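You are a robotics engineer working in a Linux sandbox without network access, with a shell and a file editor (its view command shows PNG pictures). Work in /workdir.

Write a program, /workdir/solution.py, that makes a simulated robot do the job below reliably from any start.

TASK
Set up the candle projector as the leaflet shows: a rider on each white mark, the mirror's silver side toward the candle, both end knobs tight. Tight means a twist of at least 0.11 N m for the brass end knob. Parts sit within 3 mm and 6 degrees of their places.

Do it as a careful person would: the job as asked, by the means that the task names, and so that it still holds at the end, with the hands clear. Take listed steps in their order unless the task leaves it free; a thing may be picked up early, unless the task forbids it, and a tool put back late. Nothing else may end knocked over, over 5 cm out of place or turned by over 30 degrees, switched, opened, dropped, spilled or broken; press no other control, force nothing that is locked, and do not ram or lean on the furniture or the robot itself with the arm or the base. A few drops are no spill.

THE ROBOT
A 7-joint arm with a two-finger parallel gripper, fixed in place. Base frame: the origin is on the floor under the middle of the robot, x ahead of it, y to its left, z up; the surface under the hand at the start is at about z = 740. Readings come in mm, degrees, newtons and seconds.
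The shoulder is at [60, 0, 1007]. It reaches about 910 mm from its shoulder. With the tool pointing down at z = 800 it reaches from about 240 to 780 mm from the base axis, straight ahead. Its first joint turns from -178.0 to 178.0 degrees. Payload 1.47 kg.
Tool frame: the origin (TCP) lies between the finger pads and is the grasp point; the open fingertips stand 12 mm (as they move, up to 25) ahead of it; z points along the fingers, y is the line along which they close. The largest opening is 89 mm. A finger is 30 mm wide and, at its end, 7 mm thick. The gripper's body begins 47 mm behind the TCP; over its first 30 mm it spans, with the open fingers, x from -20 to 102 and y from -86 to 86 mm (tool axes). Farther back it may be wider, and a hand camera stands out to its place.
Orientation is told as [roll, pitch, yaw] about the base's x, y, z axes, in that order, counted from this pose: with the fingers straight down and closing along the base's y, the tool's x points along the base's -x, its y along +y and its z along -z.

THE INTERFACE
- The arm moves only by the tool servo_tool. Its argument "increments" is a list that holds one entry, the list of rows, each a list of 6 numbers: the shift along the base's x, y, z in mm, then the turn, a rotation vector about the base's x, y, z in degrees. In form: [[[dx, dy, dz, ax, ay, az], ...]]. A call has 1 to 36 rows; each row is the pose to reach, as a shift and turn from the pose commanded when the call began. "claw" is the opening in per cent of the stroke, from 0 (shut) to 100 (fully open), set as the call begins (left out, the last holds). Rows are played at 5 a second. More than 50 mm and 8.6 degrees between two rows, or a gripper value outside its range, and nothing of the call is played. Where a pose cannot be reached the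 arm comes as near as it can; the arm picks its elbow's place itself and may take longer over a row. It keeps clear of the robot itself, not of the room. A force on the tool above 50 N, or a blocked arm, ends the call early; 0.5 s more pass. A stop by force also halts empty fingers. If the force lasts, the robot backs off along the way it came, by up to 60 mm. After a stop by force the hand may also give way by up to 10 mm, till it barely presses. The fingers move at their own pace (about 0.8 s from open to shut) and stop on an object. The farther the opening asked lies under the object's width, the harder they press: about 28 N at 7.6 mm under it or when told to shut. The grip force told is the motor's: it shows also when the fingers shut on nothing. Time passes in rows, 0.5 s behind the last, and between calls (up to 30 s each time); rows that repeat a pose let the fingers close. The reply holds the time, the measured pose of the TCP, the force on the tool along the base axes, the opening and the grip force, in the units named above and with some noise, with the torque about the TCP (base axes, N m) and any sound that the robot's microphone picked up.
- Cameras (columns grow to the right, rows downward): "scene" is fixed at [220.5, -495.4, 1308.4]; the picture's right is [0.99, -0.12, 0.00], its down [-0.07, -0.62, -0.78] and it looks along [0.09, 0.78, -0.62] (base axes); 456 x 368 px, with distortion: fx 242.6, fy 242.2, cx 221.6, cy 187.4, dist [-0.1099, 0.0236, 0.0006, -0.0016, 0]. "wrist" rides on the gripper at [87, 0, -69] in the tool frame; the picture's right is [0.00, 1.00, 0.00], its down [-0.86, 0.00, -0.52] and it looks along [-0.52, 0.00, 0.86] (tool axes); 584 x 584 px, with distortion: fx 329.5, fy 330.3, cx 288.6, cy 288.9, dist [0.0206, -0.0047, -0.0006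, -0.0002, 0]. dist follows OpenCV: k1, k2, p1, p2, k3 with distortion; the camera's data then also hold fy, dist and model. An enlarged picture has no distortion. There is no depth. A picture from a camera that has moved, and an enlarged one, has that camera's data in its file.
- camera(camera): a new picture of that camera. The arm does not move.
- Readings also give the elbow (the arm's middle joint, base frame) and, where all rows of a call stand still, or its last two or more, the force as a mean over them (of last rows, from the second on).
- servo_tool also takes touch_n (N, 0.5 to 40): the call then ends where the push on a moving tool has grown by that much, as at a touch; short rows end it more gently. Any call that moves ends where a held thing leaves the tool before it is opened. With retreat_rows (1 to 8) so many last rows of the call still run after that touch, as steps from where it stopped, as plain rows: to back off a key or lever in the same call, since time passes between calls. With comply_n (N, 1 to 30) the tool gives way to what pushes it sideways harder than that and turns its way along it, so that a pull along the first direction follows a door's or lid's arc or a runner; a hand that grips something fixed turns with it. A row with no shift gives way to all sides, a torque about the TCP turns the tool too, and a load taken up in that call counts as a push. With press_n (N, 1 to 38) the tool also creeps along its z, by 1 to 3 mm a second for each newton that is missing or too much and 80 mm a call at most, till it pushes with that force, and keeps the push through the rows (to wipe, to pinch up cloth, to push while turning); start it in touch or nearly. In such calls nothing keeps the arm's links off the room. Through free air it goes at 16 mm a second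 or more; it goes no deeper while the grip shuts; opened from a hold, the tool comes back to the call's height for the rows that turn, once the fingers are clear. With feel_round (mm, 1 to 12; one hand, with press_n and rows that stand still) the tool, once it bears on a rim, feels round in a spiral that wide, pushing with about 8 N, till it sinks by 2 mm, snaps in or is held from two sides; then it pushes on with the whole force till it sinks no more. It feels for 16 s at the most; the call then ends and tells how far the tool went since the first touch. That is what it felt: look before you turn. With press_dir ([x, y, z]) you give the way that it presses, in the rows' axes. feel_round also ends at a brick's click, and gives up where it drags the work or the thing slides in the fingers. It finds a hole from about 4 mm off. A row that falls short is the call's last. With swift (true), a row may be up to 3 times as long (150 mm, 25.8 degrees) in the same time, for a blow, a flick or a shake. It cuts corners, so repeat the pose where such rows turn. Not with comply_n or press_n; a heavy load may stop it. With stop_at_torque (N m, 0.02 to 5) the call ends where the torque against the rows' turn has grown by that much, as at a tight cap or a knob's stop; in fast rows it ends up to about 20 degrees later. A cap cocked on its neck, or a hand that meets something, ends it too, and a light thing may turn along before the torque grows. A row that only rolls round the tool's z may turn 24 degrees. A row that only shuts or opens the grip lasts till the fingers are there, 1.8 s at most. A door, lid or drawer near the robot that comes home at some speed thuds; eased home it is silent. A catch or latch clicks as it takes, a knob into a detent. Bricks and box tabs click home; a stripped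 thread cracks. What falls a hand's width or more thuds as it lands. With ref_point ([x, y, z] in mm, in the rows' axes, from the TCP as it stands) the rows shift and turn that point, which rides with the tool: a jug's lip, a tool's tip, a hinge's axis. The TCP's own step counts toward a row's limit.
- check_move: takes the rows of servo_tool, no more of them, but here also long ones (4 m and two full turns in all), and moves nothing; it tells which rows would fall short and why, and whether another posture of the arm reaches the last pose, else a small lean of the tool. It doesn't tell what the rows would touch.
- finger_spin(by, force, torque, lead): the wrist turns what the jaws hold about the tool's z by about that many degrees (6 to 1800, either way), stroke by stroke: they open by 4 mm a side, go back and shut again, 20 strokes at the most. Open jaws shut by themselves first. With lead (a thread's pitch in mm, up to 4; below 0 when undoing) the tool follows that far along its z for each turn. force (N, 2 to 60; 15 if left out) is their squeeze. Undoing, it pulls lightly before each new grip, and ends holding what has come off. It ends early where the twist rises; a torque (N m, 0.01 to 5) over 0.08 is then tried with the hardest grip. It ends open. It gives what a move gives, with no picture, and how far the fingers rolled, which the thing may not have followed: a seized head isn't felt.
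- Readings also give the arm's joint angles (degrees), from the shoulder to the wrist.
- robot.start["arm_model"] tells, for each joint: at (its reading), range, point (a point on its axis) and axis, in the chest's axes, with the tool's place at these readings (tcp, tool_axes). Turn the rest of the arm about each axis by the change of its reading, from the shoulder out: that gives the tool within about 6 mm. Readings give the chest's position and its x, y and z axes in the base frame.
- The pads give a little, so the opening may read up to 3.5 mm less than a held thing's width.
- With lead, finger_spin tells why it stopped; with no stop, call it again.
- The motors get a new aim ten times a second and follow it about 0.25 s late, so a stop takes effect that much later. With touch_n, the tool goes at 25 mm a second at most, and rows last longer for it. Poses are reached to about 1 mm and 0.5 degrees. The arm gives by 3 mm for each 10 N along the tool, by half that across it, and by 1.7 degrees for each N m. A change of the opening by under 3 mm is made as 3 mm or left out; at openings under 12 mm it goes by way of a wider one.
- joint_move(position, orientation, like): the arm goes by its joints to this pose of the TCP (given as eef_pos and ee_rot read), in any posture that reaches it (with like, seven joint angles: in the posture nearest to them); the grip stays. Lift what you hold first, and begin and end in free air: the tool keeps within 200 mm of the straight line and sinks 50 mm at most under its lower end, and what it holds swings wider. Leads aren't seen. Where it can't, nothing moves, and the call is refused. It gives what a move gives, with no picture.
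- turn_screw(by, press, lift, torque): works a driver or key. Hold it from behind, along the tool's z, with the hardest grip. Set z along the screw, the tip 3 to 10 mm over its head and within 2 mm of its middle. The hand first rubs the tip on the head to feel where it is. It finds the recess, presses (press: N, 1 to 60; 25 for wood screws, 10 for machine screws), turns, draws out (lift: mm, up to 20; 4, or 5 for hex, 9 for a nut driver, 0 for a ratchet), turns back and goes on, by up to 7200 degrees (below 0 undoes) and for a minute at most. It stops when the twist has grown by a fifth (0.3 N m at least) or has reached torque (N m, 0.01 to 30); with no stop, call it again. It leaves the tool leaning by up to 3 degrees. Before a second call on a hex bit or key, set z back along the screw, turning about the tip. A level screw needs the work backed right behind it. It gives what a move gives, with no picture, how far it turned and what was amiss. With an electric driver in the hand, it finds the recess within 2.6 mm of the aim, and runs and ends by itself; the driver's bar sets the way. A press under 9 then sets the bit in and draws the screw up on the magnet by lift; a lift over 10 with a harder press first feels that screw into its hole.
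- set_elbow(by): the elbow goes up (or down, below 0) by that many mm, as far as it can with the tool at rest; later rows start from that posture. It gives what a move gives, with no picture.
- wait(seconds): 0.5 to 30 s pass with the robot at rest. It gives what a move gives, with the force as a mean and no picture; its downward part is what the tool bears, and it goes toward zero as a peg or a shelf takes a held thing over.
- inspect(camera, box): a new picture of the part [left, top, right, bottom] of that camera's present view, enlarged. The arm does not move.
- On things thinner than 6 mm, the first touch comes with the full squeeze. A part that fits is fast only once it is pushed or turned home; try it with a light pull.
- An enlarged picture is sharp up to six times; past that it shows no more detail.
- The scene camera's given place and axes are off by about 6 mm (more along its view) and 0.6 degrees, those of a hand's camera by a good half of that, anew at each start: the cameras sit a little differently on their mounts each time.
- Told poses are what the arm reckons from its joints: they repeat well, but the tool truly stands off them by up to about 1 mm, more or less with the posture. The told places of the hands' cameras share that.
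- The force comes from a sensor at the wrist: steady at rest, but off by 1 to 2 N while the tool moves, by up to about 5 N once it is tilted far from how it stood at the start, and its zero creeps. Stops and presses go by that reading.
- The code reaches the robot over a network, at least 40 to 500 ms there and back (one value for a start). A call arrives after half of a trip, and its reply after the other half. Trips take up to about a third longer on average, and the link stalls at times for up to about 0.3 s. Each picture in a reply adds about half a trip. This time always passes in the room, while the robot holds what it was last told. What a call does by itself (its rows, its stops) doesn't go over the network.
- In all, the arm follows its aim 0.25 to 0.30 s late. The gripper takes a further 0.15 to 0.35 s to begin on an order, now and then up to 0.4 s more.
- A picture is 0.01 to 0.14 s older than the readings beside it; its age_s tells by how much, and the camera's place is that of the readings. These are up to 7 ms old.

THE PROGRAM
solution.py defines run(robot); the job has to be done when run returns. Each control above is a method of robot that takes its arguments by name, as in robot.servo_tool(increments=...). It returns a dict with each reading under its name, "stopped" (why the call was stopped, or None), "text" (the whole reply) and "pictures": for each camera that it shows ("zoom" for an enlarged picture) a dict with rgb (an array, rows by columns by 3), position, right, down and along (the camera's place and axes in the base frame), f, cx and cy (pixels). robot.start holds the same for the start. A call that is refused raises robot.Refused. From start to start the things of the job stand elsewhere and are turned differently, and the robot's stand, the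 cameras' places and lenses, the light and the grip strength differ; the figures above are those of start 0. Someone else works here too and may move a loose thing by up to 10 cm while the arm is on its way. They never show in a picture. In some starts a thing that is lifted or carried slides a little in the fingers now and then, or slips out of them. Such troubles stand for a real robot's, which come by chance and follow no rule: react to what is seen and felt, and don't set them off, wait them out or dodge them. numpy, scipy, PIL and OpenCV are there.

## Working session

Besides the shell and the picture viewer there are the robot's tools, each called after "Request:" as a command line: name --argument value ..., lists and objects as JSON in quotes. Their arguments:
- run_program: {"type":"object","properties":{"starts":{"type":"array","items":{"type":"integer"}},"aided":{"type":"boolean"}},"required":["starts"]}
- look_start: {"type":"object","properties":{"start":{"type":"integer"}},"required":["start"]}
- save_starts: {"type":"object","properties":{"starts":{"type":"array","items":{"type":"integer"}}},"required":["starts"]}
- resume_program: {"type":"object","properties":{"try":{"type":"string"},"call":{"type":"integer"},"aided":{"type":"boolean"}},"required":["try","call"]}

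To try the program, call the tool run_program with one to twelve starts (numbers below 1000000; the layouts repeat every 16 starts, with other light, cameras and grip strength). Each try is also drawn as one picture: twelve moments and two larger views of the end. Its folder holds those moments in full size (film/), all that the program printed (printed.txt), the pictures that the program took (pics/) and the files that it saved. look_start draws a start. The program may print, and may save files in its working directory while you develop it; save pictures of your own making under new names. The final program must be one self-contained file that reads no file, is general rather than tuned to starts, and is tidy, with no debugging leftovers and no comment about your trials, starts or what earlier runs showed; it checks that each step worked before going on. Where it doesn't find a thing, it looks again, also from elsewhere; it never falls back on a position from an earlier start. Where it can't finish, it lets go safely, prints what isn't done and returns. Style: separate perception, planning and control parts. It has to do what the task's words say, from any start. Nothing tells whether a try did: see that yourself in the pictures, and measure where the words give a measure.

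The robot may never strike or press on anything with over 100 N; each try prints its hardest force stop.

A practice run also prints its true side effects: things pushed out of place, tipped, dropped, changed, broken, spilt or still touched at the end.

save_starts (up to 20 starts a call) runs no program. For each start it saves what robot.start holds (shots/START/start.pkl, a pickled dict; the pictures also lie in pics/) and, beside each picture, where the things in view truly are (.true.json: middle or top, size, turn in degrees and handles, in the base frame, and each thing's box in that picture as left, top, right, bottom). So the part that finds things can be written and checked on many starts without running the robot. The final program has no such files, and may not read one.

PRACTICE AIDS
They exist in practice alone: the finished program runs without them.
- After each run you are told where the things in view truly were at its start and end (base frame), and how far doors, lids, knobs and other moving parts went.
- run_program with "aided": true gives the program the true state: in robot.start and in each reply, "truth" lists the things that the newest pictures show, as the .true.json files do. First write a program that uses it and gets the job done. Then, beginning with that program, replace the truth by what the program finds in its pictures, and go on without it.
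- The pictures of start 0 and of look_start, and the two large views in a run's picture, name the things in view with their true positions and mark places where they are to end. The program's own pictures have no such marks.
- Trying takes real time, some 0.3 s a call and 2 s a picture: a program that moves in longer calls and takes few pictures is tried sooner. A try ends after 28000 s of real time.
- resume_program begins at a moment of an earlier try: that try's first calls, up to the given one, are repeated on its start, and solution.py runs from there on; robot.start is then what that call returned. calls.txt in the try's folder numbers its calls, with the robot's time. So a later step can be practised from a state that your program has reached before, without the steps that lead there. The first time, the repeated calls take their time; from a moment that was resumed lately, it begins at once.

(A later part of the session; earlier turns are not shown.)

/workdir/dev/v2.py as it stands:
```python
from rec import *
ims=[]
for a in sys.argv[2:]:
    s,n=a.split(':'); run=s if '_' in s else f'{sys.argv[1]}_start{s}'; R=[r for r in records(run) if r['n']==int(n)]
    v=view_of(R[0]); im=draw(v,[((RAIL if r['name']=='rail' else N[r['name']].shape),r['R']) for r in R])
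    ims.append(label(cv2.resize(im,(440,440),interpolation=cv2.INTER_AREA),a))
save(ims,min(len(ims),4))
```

View /workdir/tmp/m.png

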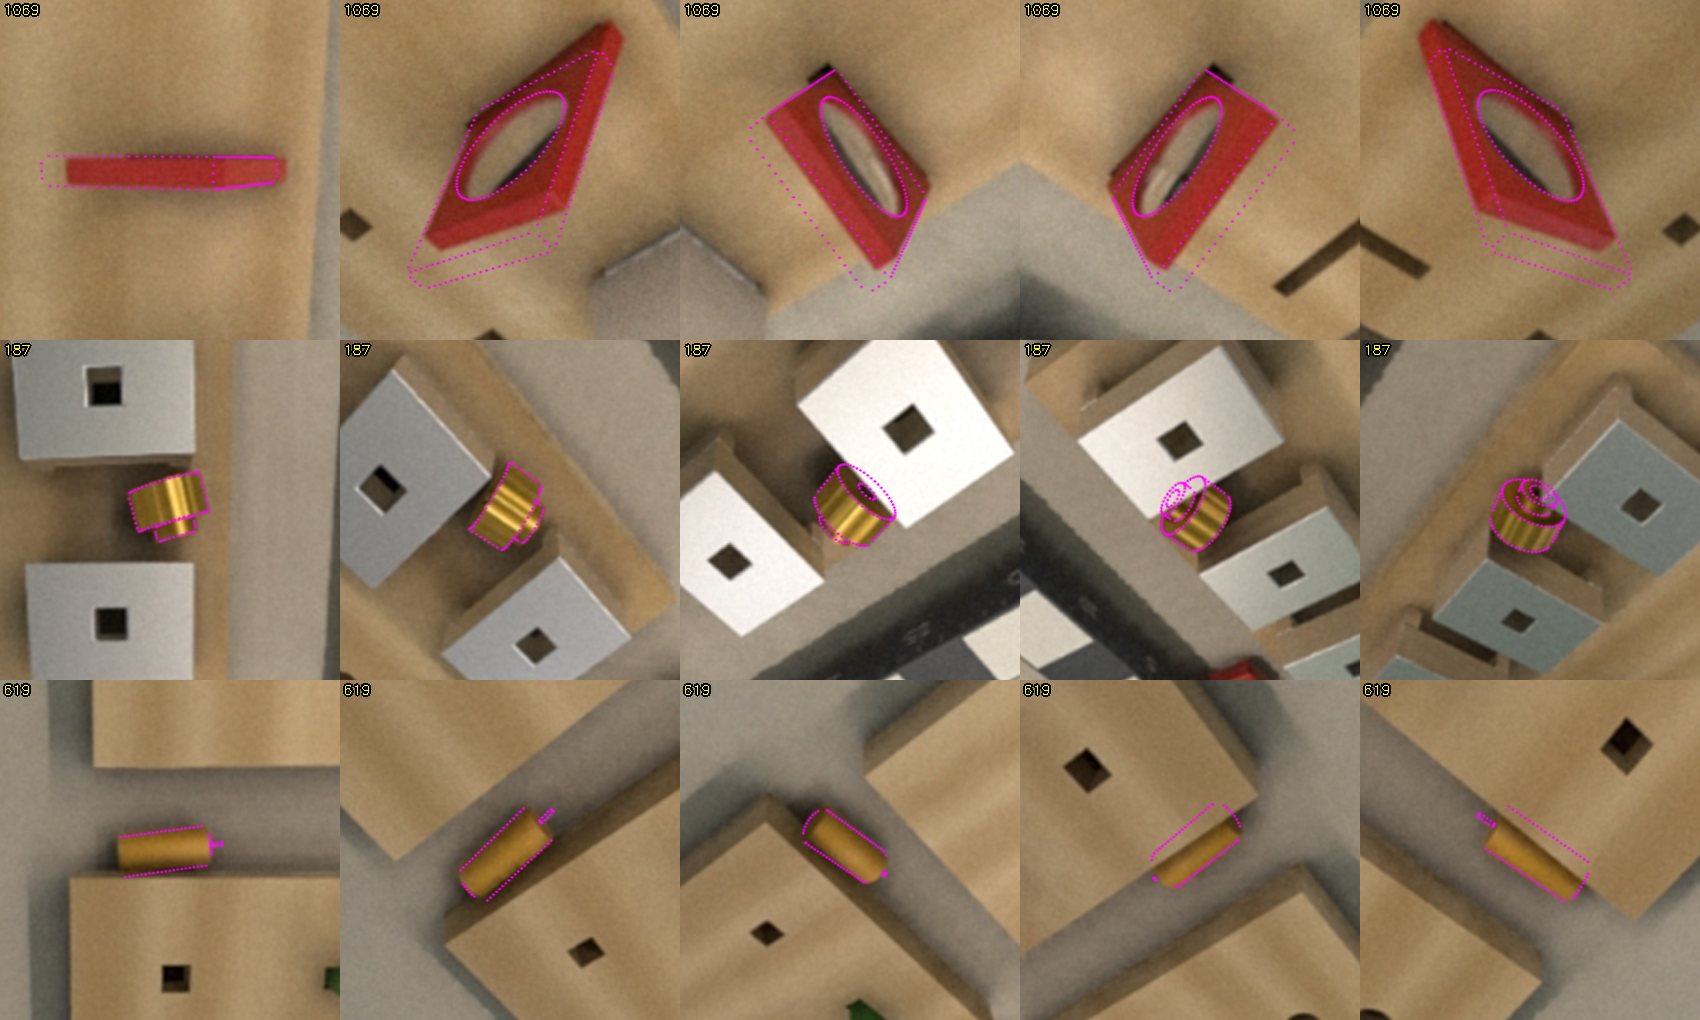

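```bash
cd /workdir && awk -F'[][ ]' '$2>=1069 && $2<=1226' runs/027_start34/log.txt | grep -v -E "settle|fit slotted|fit rail" | cut -c1-170 | awk 'NR<14 || NR>30'; cd dev; python3 v2.py 027 34:1073 34:1079 34:1085 34:1212
```

```text
[1069 2209s] seek red objective 5 False [438. 372. 800.] [ 0.   -0.37 -0.93]
[1069 2209s] plan red objective [437.7  371.93 800.39] tilt 8.44 w 8 stopover
[1074 2237s]    fit red objective 0.70 [-1.59 -1.52  0.04  0.05 -0.05 -0.13] x8
[1080 2248s]    fit red objective 0.88 [-5.14  0.02 14.06 -0.02  0.92  0.01] x50
[1083 2257s]    fit red objective 0.91 [ 0.52 -0.   -0.06 -0.02  0.2  -0.  ] 
[1087 2265s] == the red objective
[1104 2304s]    fit rider 0.97 [ 0.56 -1.03  0.14 -0.79  0.43 -0.27] 
[1104 2304s] placed the rider on mark 5 0.97 [-1.14  0.23 -0.61] [ 0.89 -0.1  -0.22]
[1104 2304s] placed the slotted holder on mark 5 0.96 [0.21 0.42 0.59] [-0.83  0.05  0.36]
[1104 2304s] plan red objective [358.46 405.68 789.44] tilt 50.0 w 8 
[1110 2319s]    fit red objective 1.00 [-0.59  1.   -0.16  0.02  0.22 -0.11] 
[1118 2332s]    fit red objective 1.00 [ 0.4   0.14  0.1   0.08 -0.62 -0.06] 
[1122 2345s]    fit red objective 1.00 [-0.16 -0.    0.01 -0.04  0.46  0.  ] 
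[1187 2457s]    fit end knob 0.99 [ 0.02 -0.07  0.37  0.09  0.07  0.  ] 
[1187 2457s] placed the knob at the black foot 0.99 [-0.3   0.14  0.83] [-0.03 -0.41  0.  ]
[1191 2462s]    fit rider 0.93 [ 1.25 -0.63  0.14 -0.81  0.38 -0.37] 
[1191 2462s]    fit mirror 0.92 [ 0.87 -0.81  0.15 -0.23  0.16  0.05] 
[1191 2462s] placed the rider on mark 1 0.93 [-0.78 -0.19 -0.67] [ 0.69  0.13 -0.32]
[1191 2462s] placed the slotted holder on mark 1 0.86 [0.19 0.22 0.2 ] [-0.83 -0.32  0.84]
[1191 2462s] placed the mirror 0.92 [-0.18 -0.34  0.07] [ 0.34 -0.11 -0.13]
[1194 2466s]    fit rider 0.89 [-0.09 -0.07  0.   -0.16  0.15 -0.13] x8
[1194 2466s]    fit candle holder 0.85 [ -0.32   0.04   0.16  -0.09   0.16 -10.01] x8
[1194 2466s]    fit candle 1.00 [ 0.08  0.35 -0.16  0.04 -0.04  0.  ] 
[1194 2466s] placed the rider on mark 2 0.89 [ 0.71 -0.6  -0.72] [ 1.19 -0.15 -0.27]
[1194 2466s] placed the candle holder on mark 2 0.85 [0.48 0.73 1.15] [-0.95  0.08 -0.  ]
[1194 2466s] placed the candle 1.0 [ 0.15 -0.69 -0.46] [-0.12  0.02 -0.  ]
[1197 2471s]    fit rider 0.88 [ 0.22 -0.12  0.09 -0.67  0.41 -0.52] x8
[1197 2471s]    fit green condenser 0.87 [ 0.73  0.75  0.01  0.15 -0.08  0.06] x8
[1197 2471s] placed the rider on mark 3 0.88 [-0.08 -0.74 -0.43] [ 0.93  0.05 -0.68]
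[1197 2471s] placed the slotted holder on mark 3 0.8 [0.07 0.78 0.09] [-0.7  -0.14  0.53]
[1197 2471s] placed the green condenser 0.87 [0.14 0.75 0.15] [-0.27  0.01  0.12]
[1200 2475s]    fit rider 0.92 [ 0.99  0.37  0.11 -0.76  0.36 -0.67] x8
[1200 2475s]    fit arrow slide 0.87 [0.87 0.67 0.04 0.11 0.38 0.11] x8
[1208 2496s] placed the rider on mark 4 0.92 [-0.32 -0.98 -0.42] [ 0.83 -0.18 -1.03]
[1208 2496s] placed the slotted holder on mark 4 0.75 [0.16 0.55 0.31] [-0.61  0.05  1.03]
[1208 2496s] placed the arrow slide 0.87 [ 0.05  0.12 -0.12] [ 0.03 -0.23  0.24]
[1212 2502s]    fit rider 0.96 [-0.45  0.36  0.02 -0.19 -0.02 -0.07] 
[1212 2502s]    fit red objective 0.57 [-0.67 -0.82 -0.3  -0.12  0.27 -0.31] x8
[1212 2502s] placed the rider on mark 5 0.96 [-0.57  0.28 -0.59] [ 1.01  0.04 -0.29]
[1212 2502s] placed the slotted holder on mark 5 0.86 [0.45 0.31 0.47] [-0.83 -0.04  0.26]
[1212 2502s] placed the red objective 0.83 [-0.63 -0.01 -0.21] [-179.88   -0.93    0.07]
[1212 2502s] TROUBLE the red objective does not sit right
[1215 2506s]    fit rider 1.00 [ 0.4  -0.33  0.24 -0.63  0.48 -0.46] 
[1215 2506s]    fit white screen 0.91 [ 0.    0.04  0.31  0.05 -0.3   0.06] 
[1224 2528s] placed the rider on mark 6 1.0 [ 0.06 -0.06 -0.93] [ 0.95  0.19 -0.23]
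[1224 2528s] placed the slotted holder on mark 6 0.74 [0.93 1.07 0.33] [-1.03 -0.43  0.13]
[1224 2528s] placed the white screen 0.91 [-0.65 -0.36  0.13] [-0.08  0.47  0.31]
[1224 2528s] == the red objective
[1224 2528s] TROUBLE no red objective can be taken
[1224 2528s] == the red objective
[1224 2528s] TROUBLE no red objective can be taken
[1224 2528s] == the red objectiveTraceback (most recent call last):
  File "/workdir/dev/v2.py", line 5, in <module>
    v=view_of(R[0]); im=draw(v,[((RAIL if r['name']=='rail' else N[r['name']].shape),r['R']) for r in R])
              ~^^^
IndexError: list index out of range
```

View /workdir/tmp/m.png

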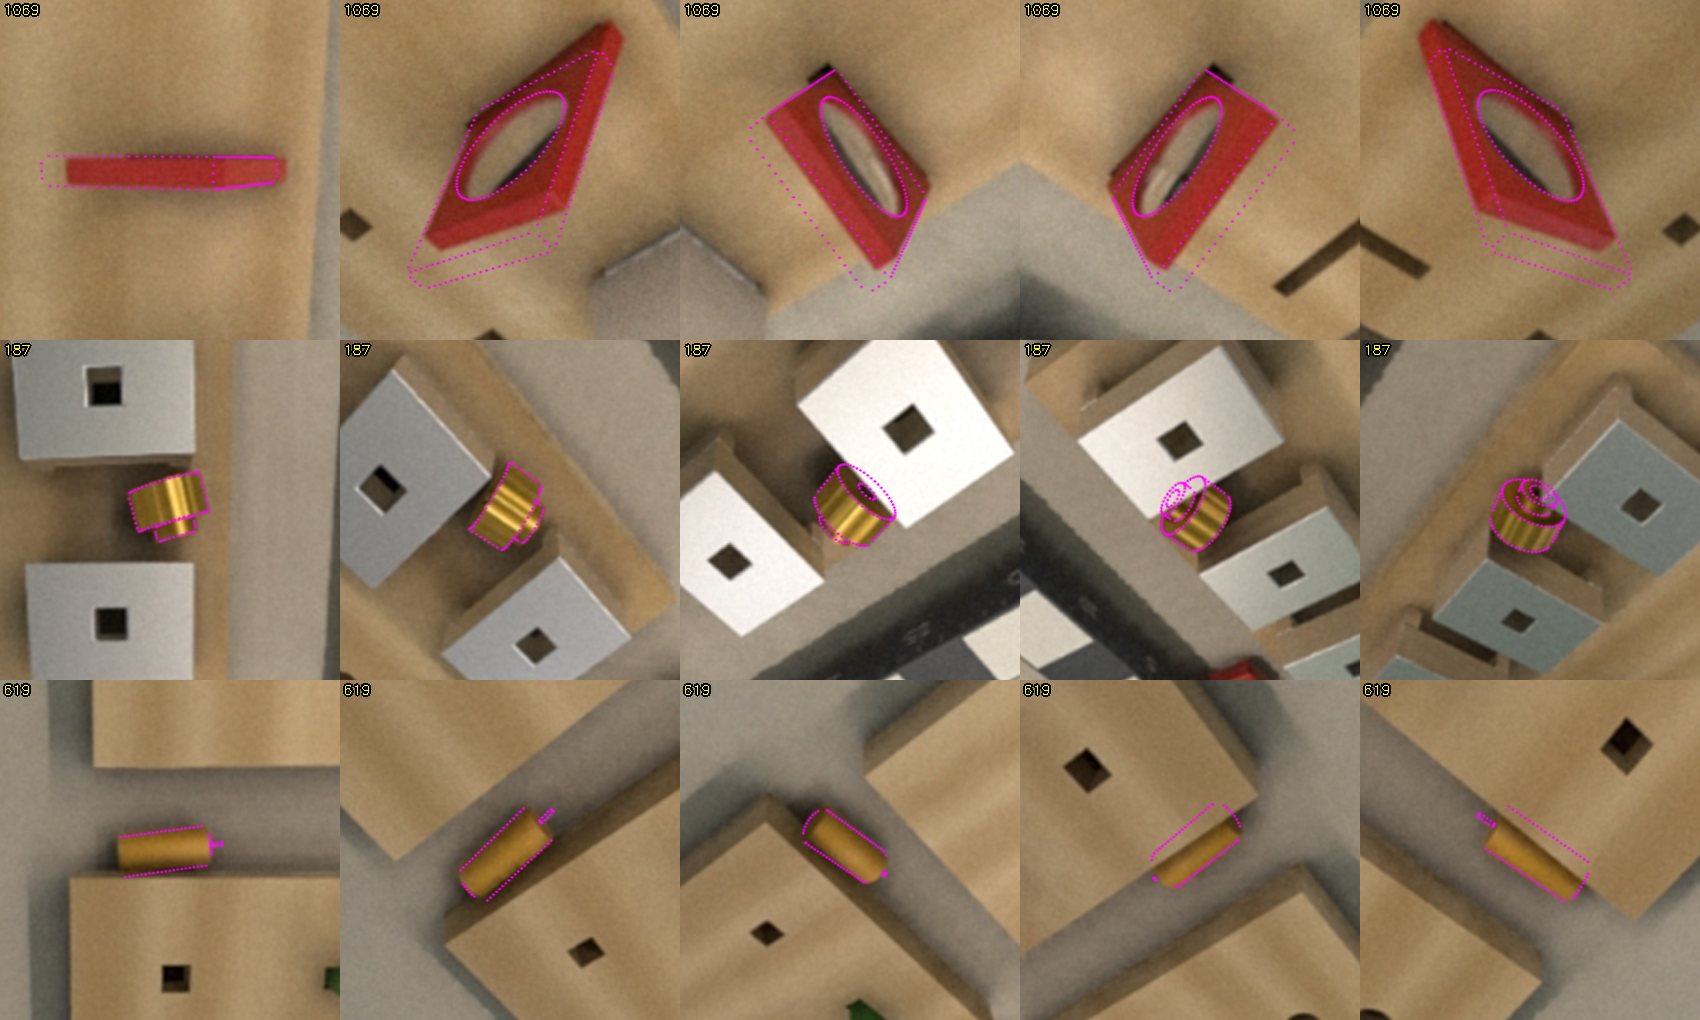

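```bash
cd /workdir; awk -F'[][ ]' '$2>=1122 && $2<=1140' runs/027_start34/log.txt | grep -v -E "settle|fit slotted|fit rail" | cut -c1-170;  cd dev; python3 v2.py 027 34:1074 34:1080 34:1083 34:1110 34:1118 34:1122 34:1212
```

```text
[1122 2345s]    fit red objective 1.00 [-0.16 -0.    0.01 -0.04  0.46  0.  ] 
[1125 2348s]    fit red objective 1.00 [ 0.01  0.02  0.04  0.   -0.05 -0.01] 
[1128 2352s] insert the red objective (0, 0) 4 12.55 [ 0.26 -0.26  0.   -0.42  0.36 -0.12] [1.6 0.6 0.8]
[1134 2357s]    fit red objective 1.00 [-0.11  0.    0.06 -0.01 -0.19 -0.  ] 
[1138 2364s] insert the red objective (0, 0) 4 0.53 [ 0.48  0.02  0.   -0.17  0.05  0.33] [1.4 0.5 0.8]
```

View /workdir/tmp/m.png

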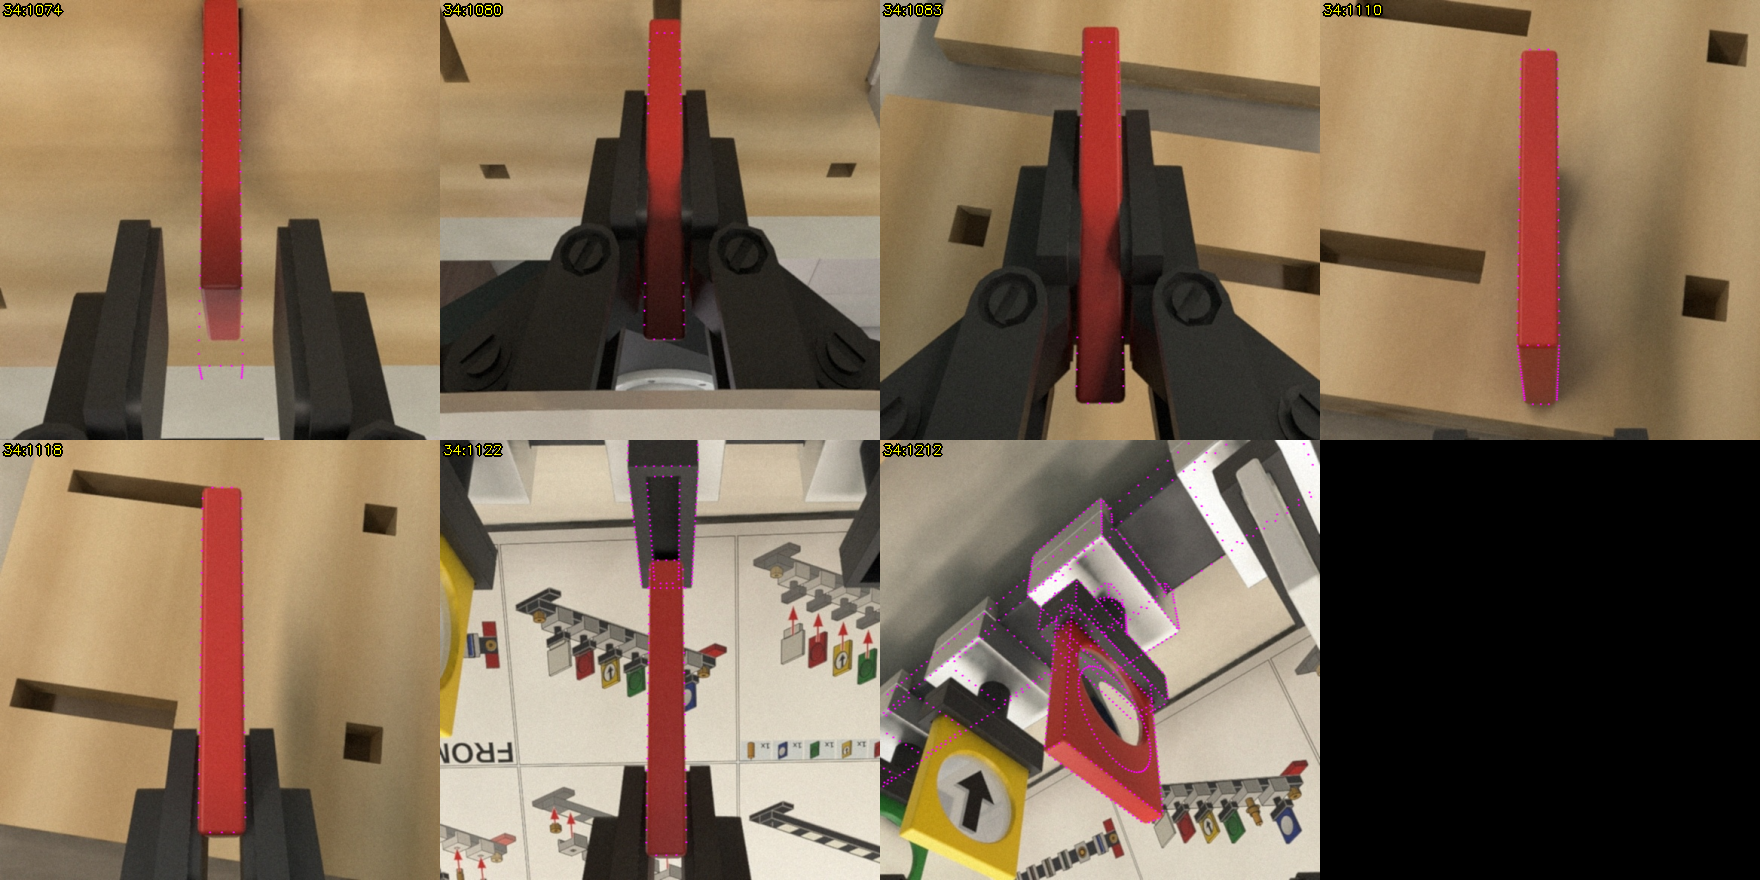

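```bash
cd /workdir; cat src/a_geometry.py | sed -n 1,245p
```

```text
"""Sets up the candle projector as its leaflet shows.

The file has six parts: geometry, models, perception, planning, control and the job itself.
Lengths are in mm, angles in degrees, poses are 4 x 4 matrices in the robot's base frame.
"""
from dataclasses import dataclass, field
from functools import cache, cached_property
from itertools import chain, islice, product

import cv2
import numpy as np
from scipy.spatial.transform import Rotation


# ======================================================================================
# Geometry
# ======================================================================================

X, Y, Z = np.eye(3)
TOOL_DOWN = np.diag([-1.0, 1.0, -1.0])


class Trouble(Exception):
    """A step did not work out."""


def rot(vector):
    vector = np.array(vector, float)
    return Rotation.from_rotvec(vector.reshape(-1, 3), degrees=True).as_matrix().reshape(*vector.shape, 3)


def rot_vector(R):
    return Rotation.from_matrix(np.array(R).reshape(-1, 3, 3)).as_rotvec(degrees=True).reshape(np.shape(R)[:-1])


def pose(position=(0, 0, 0), R=np.eye(3)):
    position, R = np.asarray(position, float), np.asarray(R, float)
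    T = np.zeros(np.broadcast_shapes(position.shape[:-1], R.shape[:-2]) + (4, 4))
    T[..., :3, :3], T[..., :3, 3], T[..., 3, 3] = R, position, 1
    return T


def turned(vector):
    return pose(R=rot(vector))


def twist(x):
    return pose(x[:3], rot(x[3:6]))


def untwist(T):
    return np.concatenate([T[..., :3, 3], rot_vector(T[..., :3, :3])], axis=-1)


def inv(T):
    return np.linalg.inv(T)


def apply(T, points):
    return np.asarray(points) @ T[:3, :3].T + T[:3, 3]


def shifted(T, shift):
    return pose(shift) @ T


def turned_about(T, point, vector):
    return pose(point) @ turned(vector) @ pose(-np.asarray(point)) @ T


def norm(v):
    return np.linalg.norm(v, axis=-1)


def unit(v):
    return v / np.maximum(norm(v), 1e-9)[..., None]


def bearing(v):
    return np.degrees(np.arctan2(v[..., 1], v[..., 0]))


def wrapped(angle):
    return (angle + 180) % 360 - 180


def angle_between(a, b):
    return np.degrees(np.arccos(np.clip(np.sum(unit(a) * unit(b), axis=-1), -1, 1)))


def difference(A, B):
    """Shift and rotation vector, along the base's axes, that lead from pose A to pose B."""
    turn = rot_vector(B[..., :3, :3] @ np.swapaxes(A[..., :3, :3], -1, -2))
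    return np.concatenate([B[..., :3, 3] - A[..., :3, 3], turn], axis=-1)


def line(A, B, step=40.0, turn_step=7.5):
    """Evenly spaced poses after A, up to and including B."""
    d = difference(A, B)
    n = int(np.ceil(max(norm(d[:3]) / step, norm(d[3:]) / turn_step, 1)))
    share = np.arange(1, n + 1)[:, None] / n
    return pose(A[:3, 3] + share * d[:3], rot(share * d[3:]) @ A[:3, :3])


def grid(*axes):
    return np.array(list(product(*axes)), float)


def steps(reach, step):
    n = int(reach / step + 1e-6)
    return np.arange(-n, n + 1) * float(step)


@dataclass
class Boxes:
    """Oriented boxes: the poses of their middles and their half sizes."""
    poses: np.ndarray = field(default_factory=lambda: np.zeros((0, 4, 4)))
    halves: np.ndarray = field(default_factory=lambda: np.zeros((0, 3)))

    @staticmethod
    def spanning(*spans):
        spans = np.sort(np.array(spans, float), axis=2)
        return Boxes(pose(spans.mean(2)), (spans[..., 1] - spans[..., 0]) / 2)

    def __add__(self, other):
        return Boxes(np.concatenate([self.poses, other.poses]), np.concatenate([self.halves, other.halves]))

    def at(self, T):
        return Boxes(T @ self.poses, self.halves)

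    def corners(self):
        offsets = grid(*[(-1, 1)] * 3)[None] * self.halves[:, None]
        return (offsets @ np.swapaxes(self.poses[:, :3, :3], 1, 2) + self.poses[:, None, :3, 3]).reshape(-1, 3)

    def distances(self, points):
        """For each box and point, how far the point lies outside the box (below 0: inside)."""
        return (abs((points - self.poses[:, None, :3, 3]) @ self.poses[:, :3, :3]) - self.halves[:, None]).max(2)

    def hold(self, points, grow=0.0):
        return (self.distances(points) < grow).any(0)

    def near(self, point, distance):
        keep = self.distances(point[None])[:, 0] < distance
        return Boxes(self.poses[keep], self.halves[keep])

    def hide(self, eye, points, grow=0.0):
        """Tells for each point whether a box lies between it and the eye."""
        R, middle = self.poses[:, :3, :3], self.poses[:, None, :3, 3]
        start, ray = (points - middle) @ R, (eye - points) @ R + 1e-9
        size = self.halves[:, None] + grow
        a, b = (-size - start) / ray, (size - start) / ray
        return (np.maximum(np.minimum(a, b).max(2), 0) < np.minimum(np.maximum(a, b).min(2), 1)).any(0)

    def gaps(self, placings, others, far=30.0):
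        """For each placing of these boxes, their least separation from the others (below 0: overlap)."""
        mine = placings[:, None] @ self.poses
        result = np.full(len(placings), far)
        extent = np.einsum('nkij,kj->nki', abs(mine[..., :3, :3]), self.halves)
        for T, b in zip(others.poses, others.halves):
            apart = abs(mine[..., :3, 3] - T[:3, 3]) - extent - abs(T[:3, :3]) @ b
            n, k = np.nonzero(apart.max(2) < far)
            if len(n):
                np.minimum.at(result, n, separation(inv(T) @ mine[n, k], self.halves[k], b))
        return result


def separation(T, a, b):
    """Widest gap along any separating axis between boxes a, placed at T, and an axis-aligned box b."""
    own = np.swapaxes(T[:, :3, :3], 1, 2)
    mixed = np.cross(own[:, :, None], np.eye(3)).reshape(-1, 9, 3)
    axes = np.concatenate([own, np.broadcast_to(np.eye(3), own.shape), mixed], axis=1)
    usable = norm(axes) > 0.05
    axes = unit(axes)
    reach = np.einsum('nij,nj->ni', abs(axes @ T[:, :3, :3]), a) + abs(axes) @ b
    return np.where(usable, abs(np.einsum('nij,nj->ni', axes, T[:, :3, 3])) - reach, -1e9).max(1)


def lowest(body, poses):
    """The height of the boxes' lowest corner in each of the poses."""
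    return (poses[..., 2, :3] @ body.corners().T).min(-1) + poses[..., 2, 3]


class Kinematics:
    """The arm's chain of joints, solved for postures with the elbow up."""
    WRIST_GUESSES = ((0, 60), (80, 70), (-80, 70), (0, -30))
    LOW = np.array([-160, -100, -175, 41, -140, -80, -162])
    HIGH = np.array([160, 100, 175, 172, 140, 150, 162])

    def __init__(self, start):
        model = start['arm_model']
        chest = pose(start['chest position'], np.array(start['chest axes']).T)
        self.rest = np.array(model['at'])
        self.points = apply(chest, model['point'])
        self.axes = unit(np.array(model['axis']) @ chest[:3, :3].T)
        self.tool = chest @ pose(model['tcp'], rot(rot_vector(np.array(model['tool_axes']).T)))
        self.shoulder = self.points[0]

    def forward(self, joints):
        """Tool poses, and a point on and the direction of each joint's axis."""
        T, points, axes = pose(np.zeros((len(joints), 3))), [], []
        for point, axis, angles in zip(self.points, self.axes, (joints - self.rest).T):
            points.append(T[:, :3, :3] @ point + T[:, :3, 3])
            axes.append(T[:, :3, :3] @ axis)
            R = rot(np.outer(angles, axis))
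            T = T @ pose(point - R @ point, R)
        return T @ self.tool, np.stack(points, 1), np.stack(axes, 1)

    def follow(self, targets, joints, rounds=14):
        """Postures for the targets near the given ones, and whether each is within the joints' comfort."""
        joints = np.array(np.broadcast_to(joints, (len(targets), 7)), float)
        joints[:, 2] = 0
        weights = np.array([1, 1, 1, 4, 4, 4.0])
        for _ in range(rounds):
            T, points, axes = self.forward(joints)
            error = difference(T, targets) * weights
            J = np.concatenate([np.radians(np.cross(axes, T[:, None, :3, 3] - points)), axes], axis=2) * weights
            J[:, 2] = 0
            step = np.linalg.solve(J @ np.swapaxes(J, 1, 2) + 0.01 * np.eye(7), J @ error[..., None])[..., 0]
            joints += step * np.minimum(1, 30 / (abs(step).max(1, keepdims=True) + 1e-9))
            joints[:, 3] = np.clip(joints[:, 3], 30, 180)
        reached = norm(difference(self.forward(joints)[0], targets) * weights) < 1
        return joints, reached & (joints >= self.LOW).all(1) & (joints <= self.HIGH).all(1)

    def solve(self, targets):
        """The easiest posture for each target and its strain, which is infinite where there is none."""
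        best, strain = np.zeros((len(targets), 7)), np.full(len(targets), np.inf)
        facing = bearing(targets[:, :3, 3] - self.shoulder)
        for roll, bend in self.WRIST_GUESSES:
            todo = np.nonzero(np.isinf(strain) | (abs(best[:, 4]) > 90))[0]
            if not len(todo):
                break
            joints = np.tile([0, 10.0, 0, 110, roll, bend, 0], (len(todo), 1))
            joints[:, 0] = facing[todo]
            T, _, axes = self.forward(joints)
            joints[:, 6] = np.sum(difference(T, targets[todo])[:, 3:] * axes[:, 6], axis=1)
            joints, _ = self.follow(targets[todo], joints)
            joints, good = self.follow(targets[todo], wrapped(joints), rounds=2)
            found = np.where(good, self.strain(joints), np.inf)
            better = found < strain[todo]
            best[todo[better]], strain[todo[better]] = joints[better], found[better]
        return best, strain

    def strain(self, joints):
        room = np.minimum(joints - self.LOW, self.HIGH - joints)
        return (np.clip(1 - room / 20, 0, 1) ** 2 + np.clip(4 - room, 0, 4)).sum(-1) + (joints[..., 4] / 120) ** 2
```

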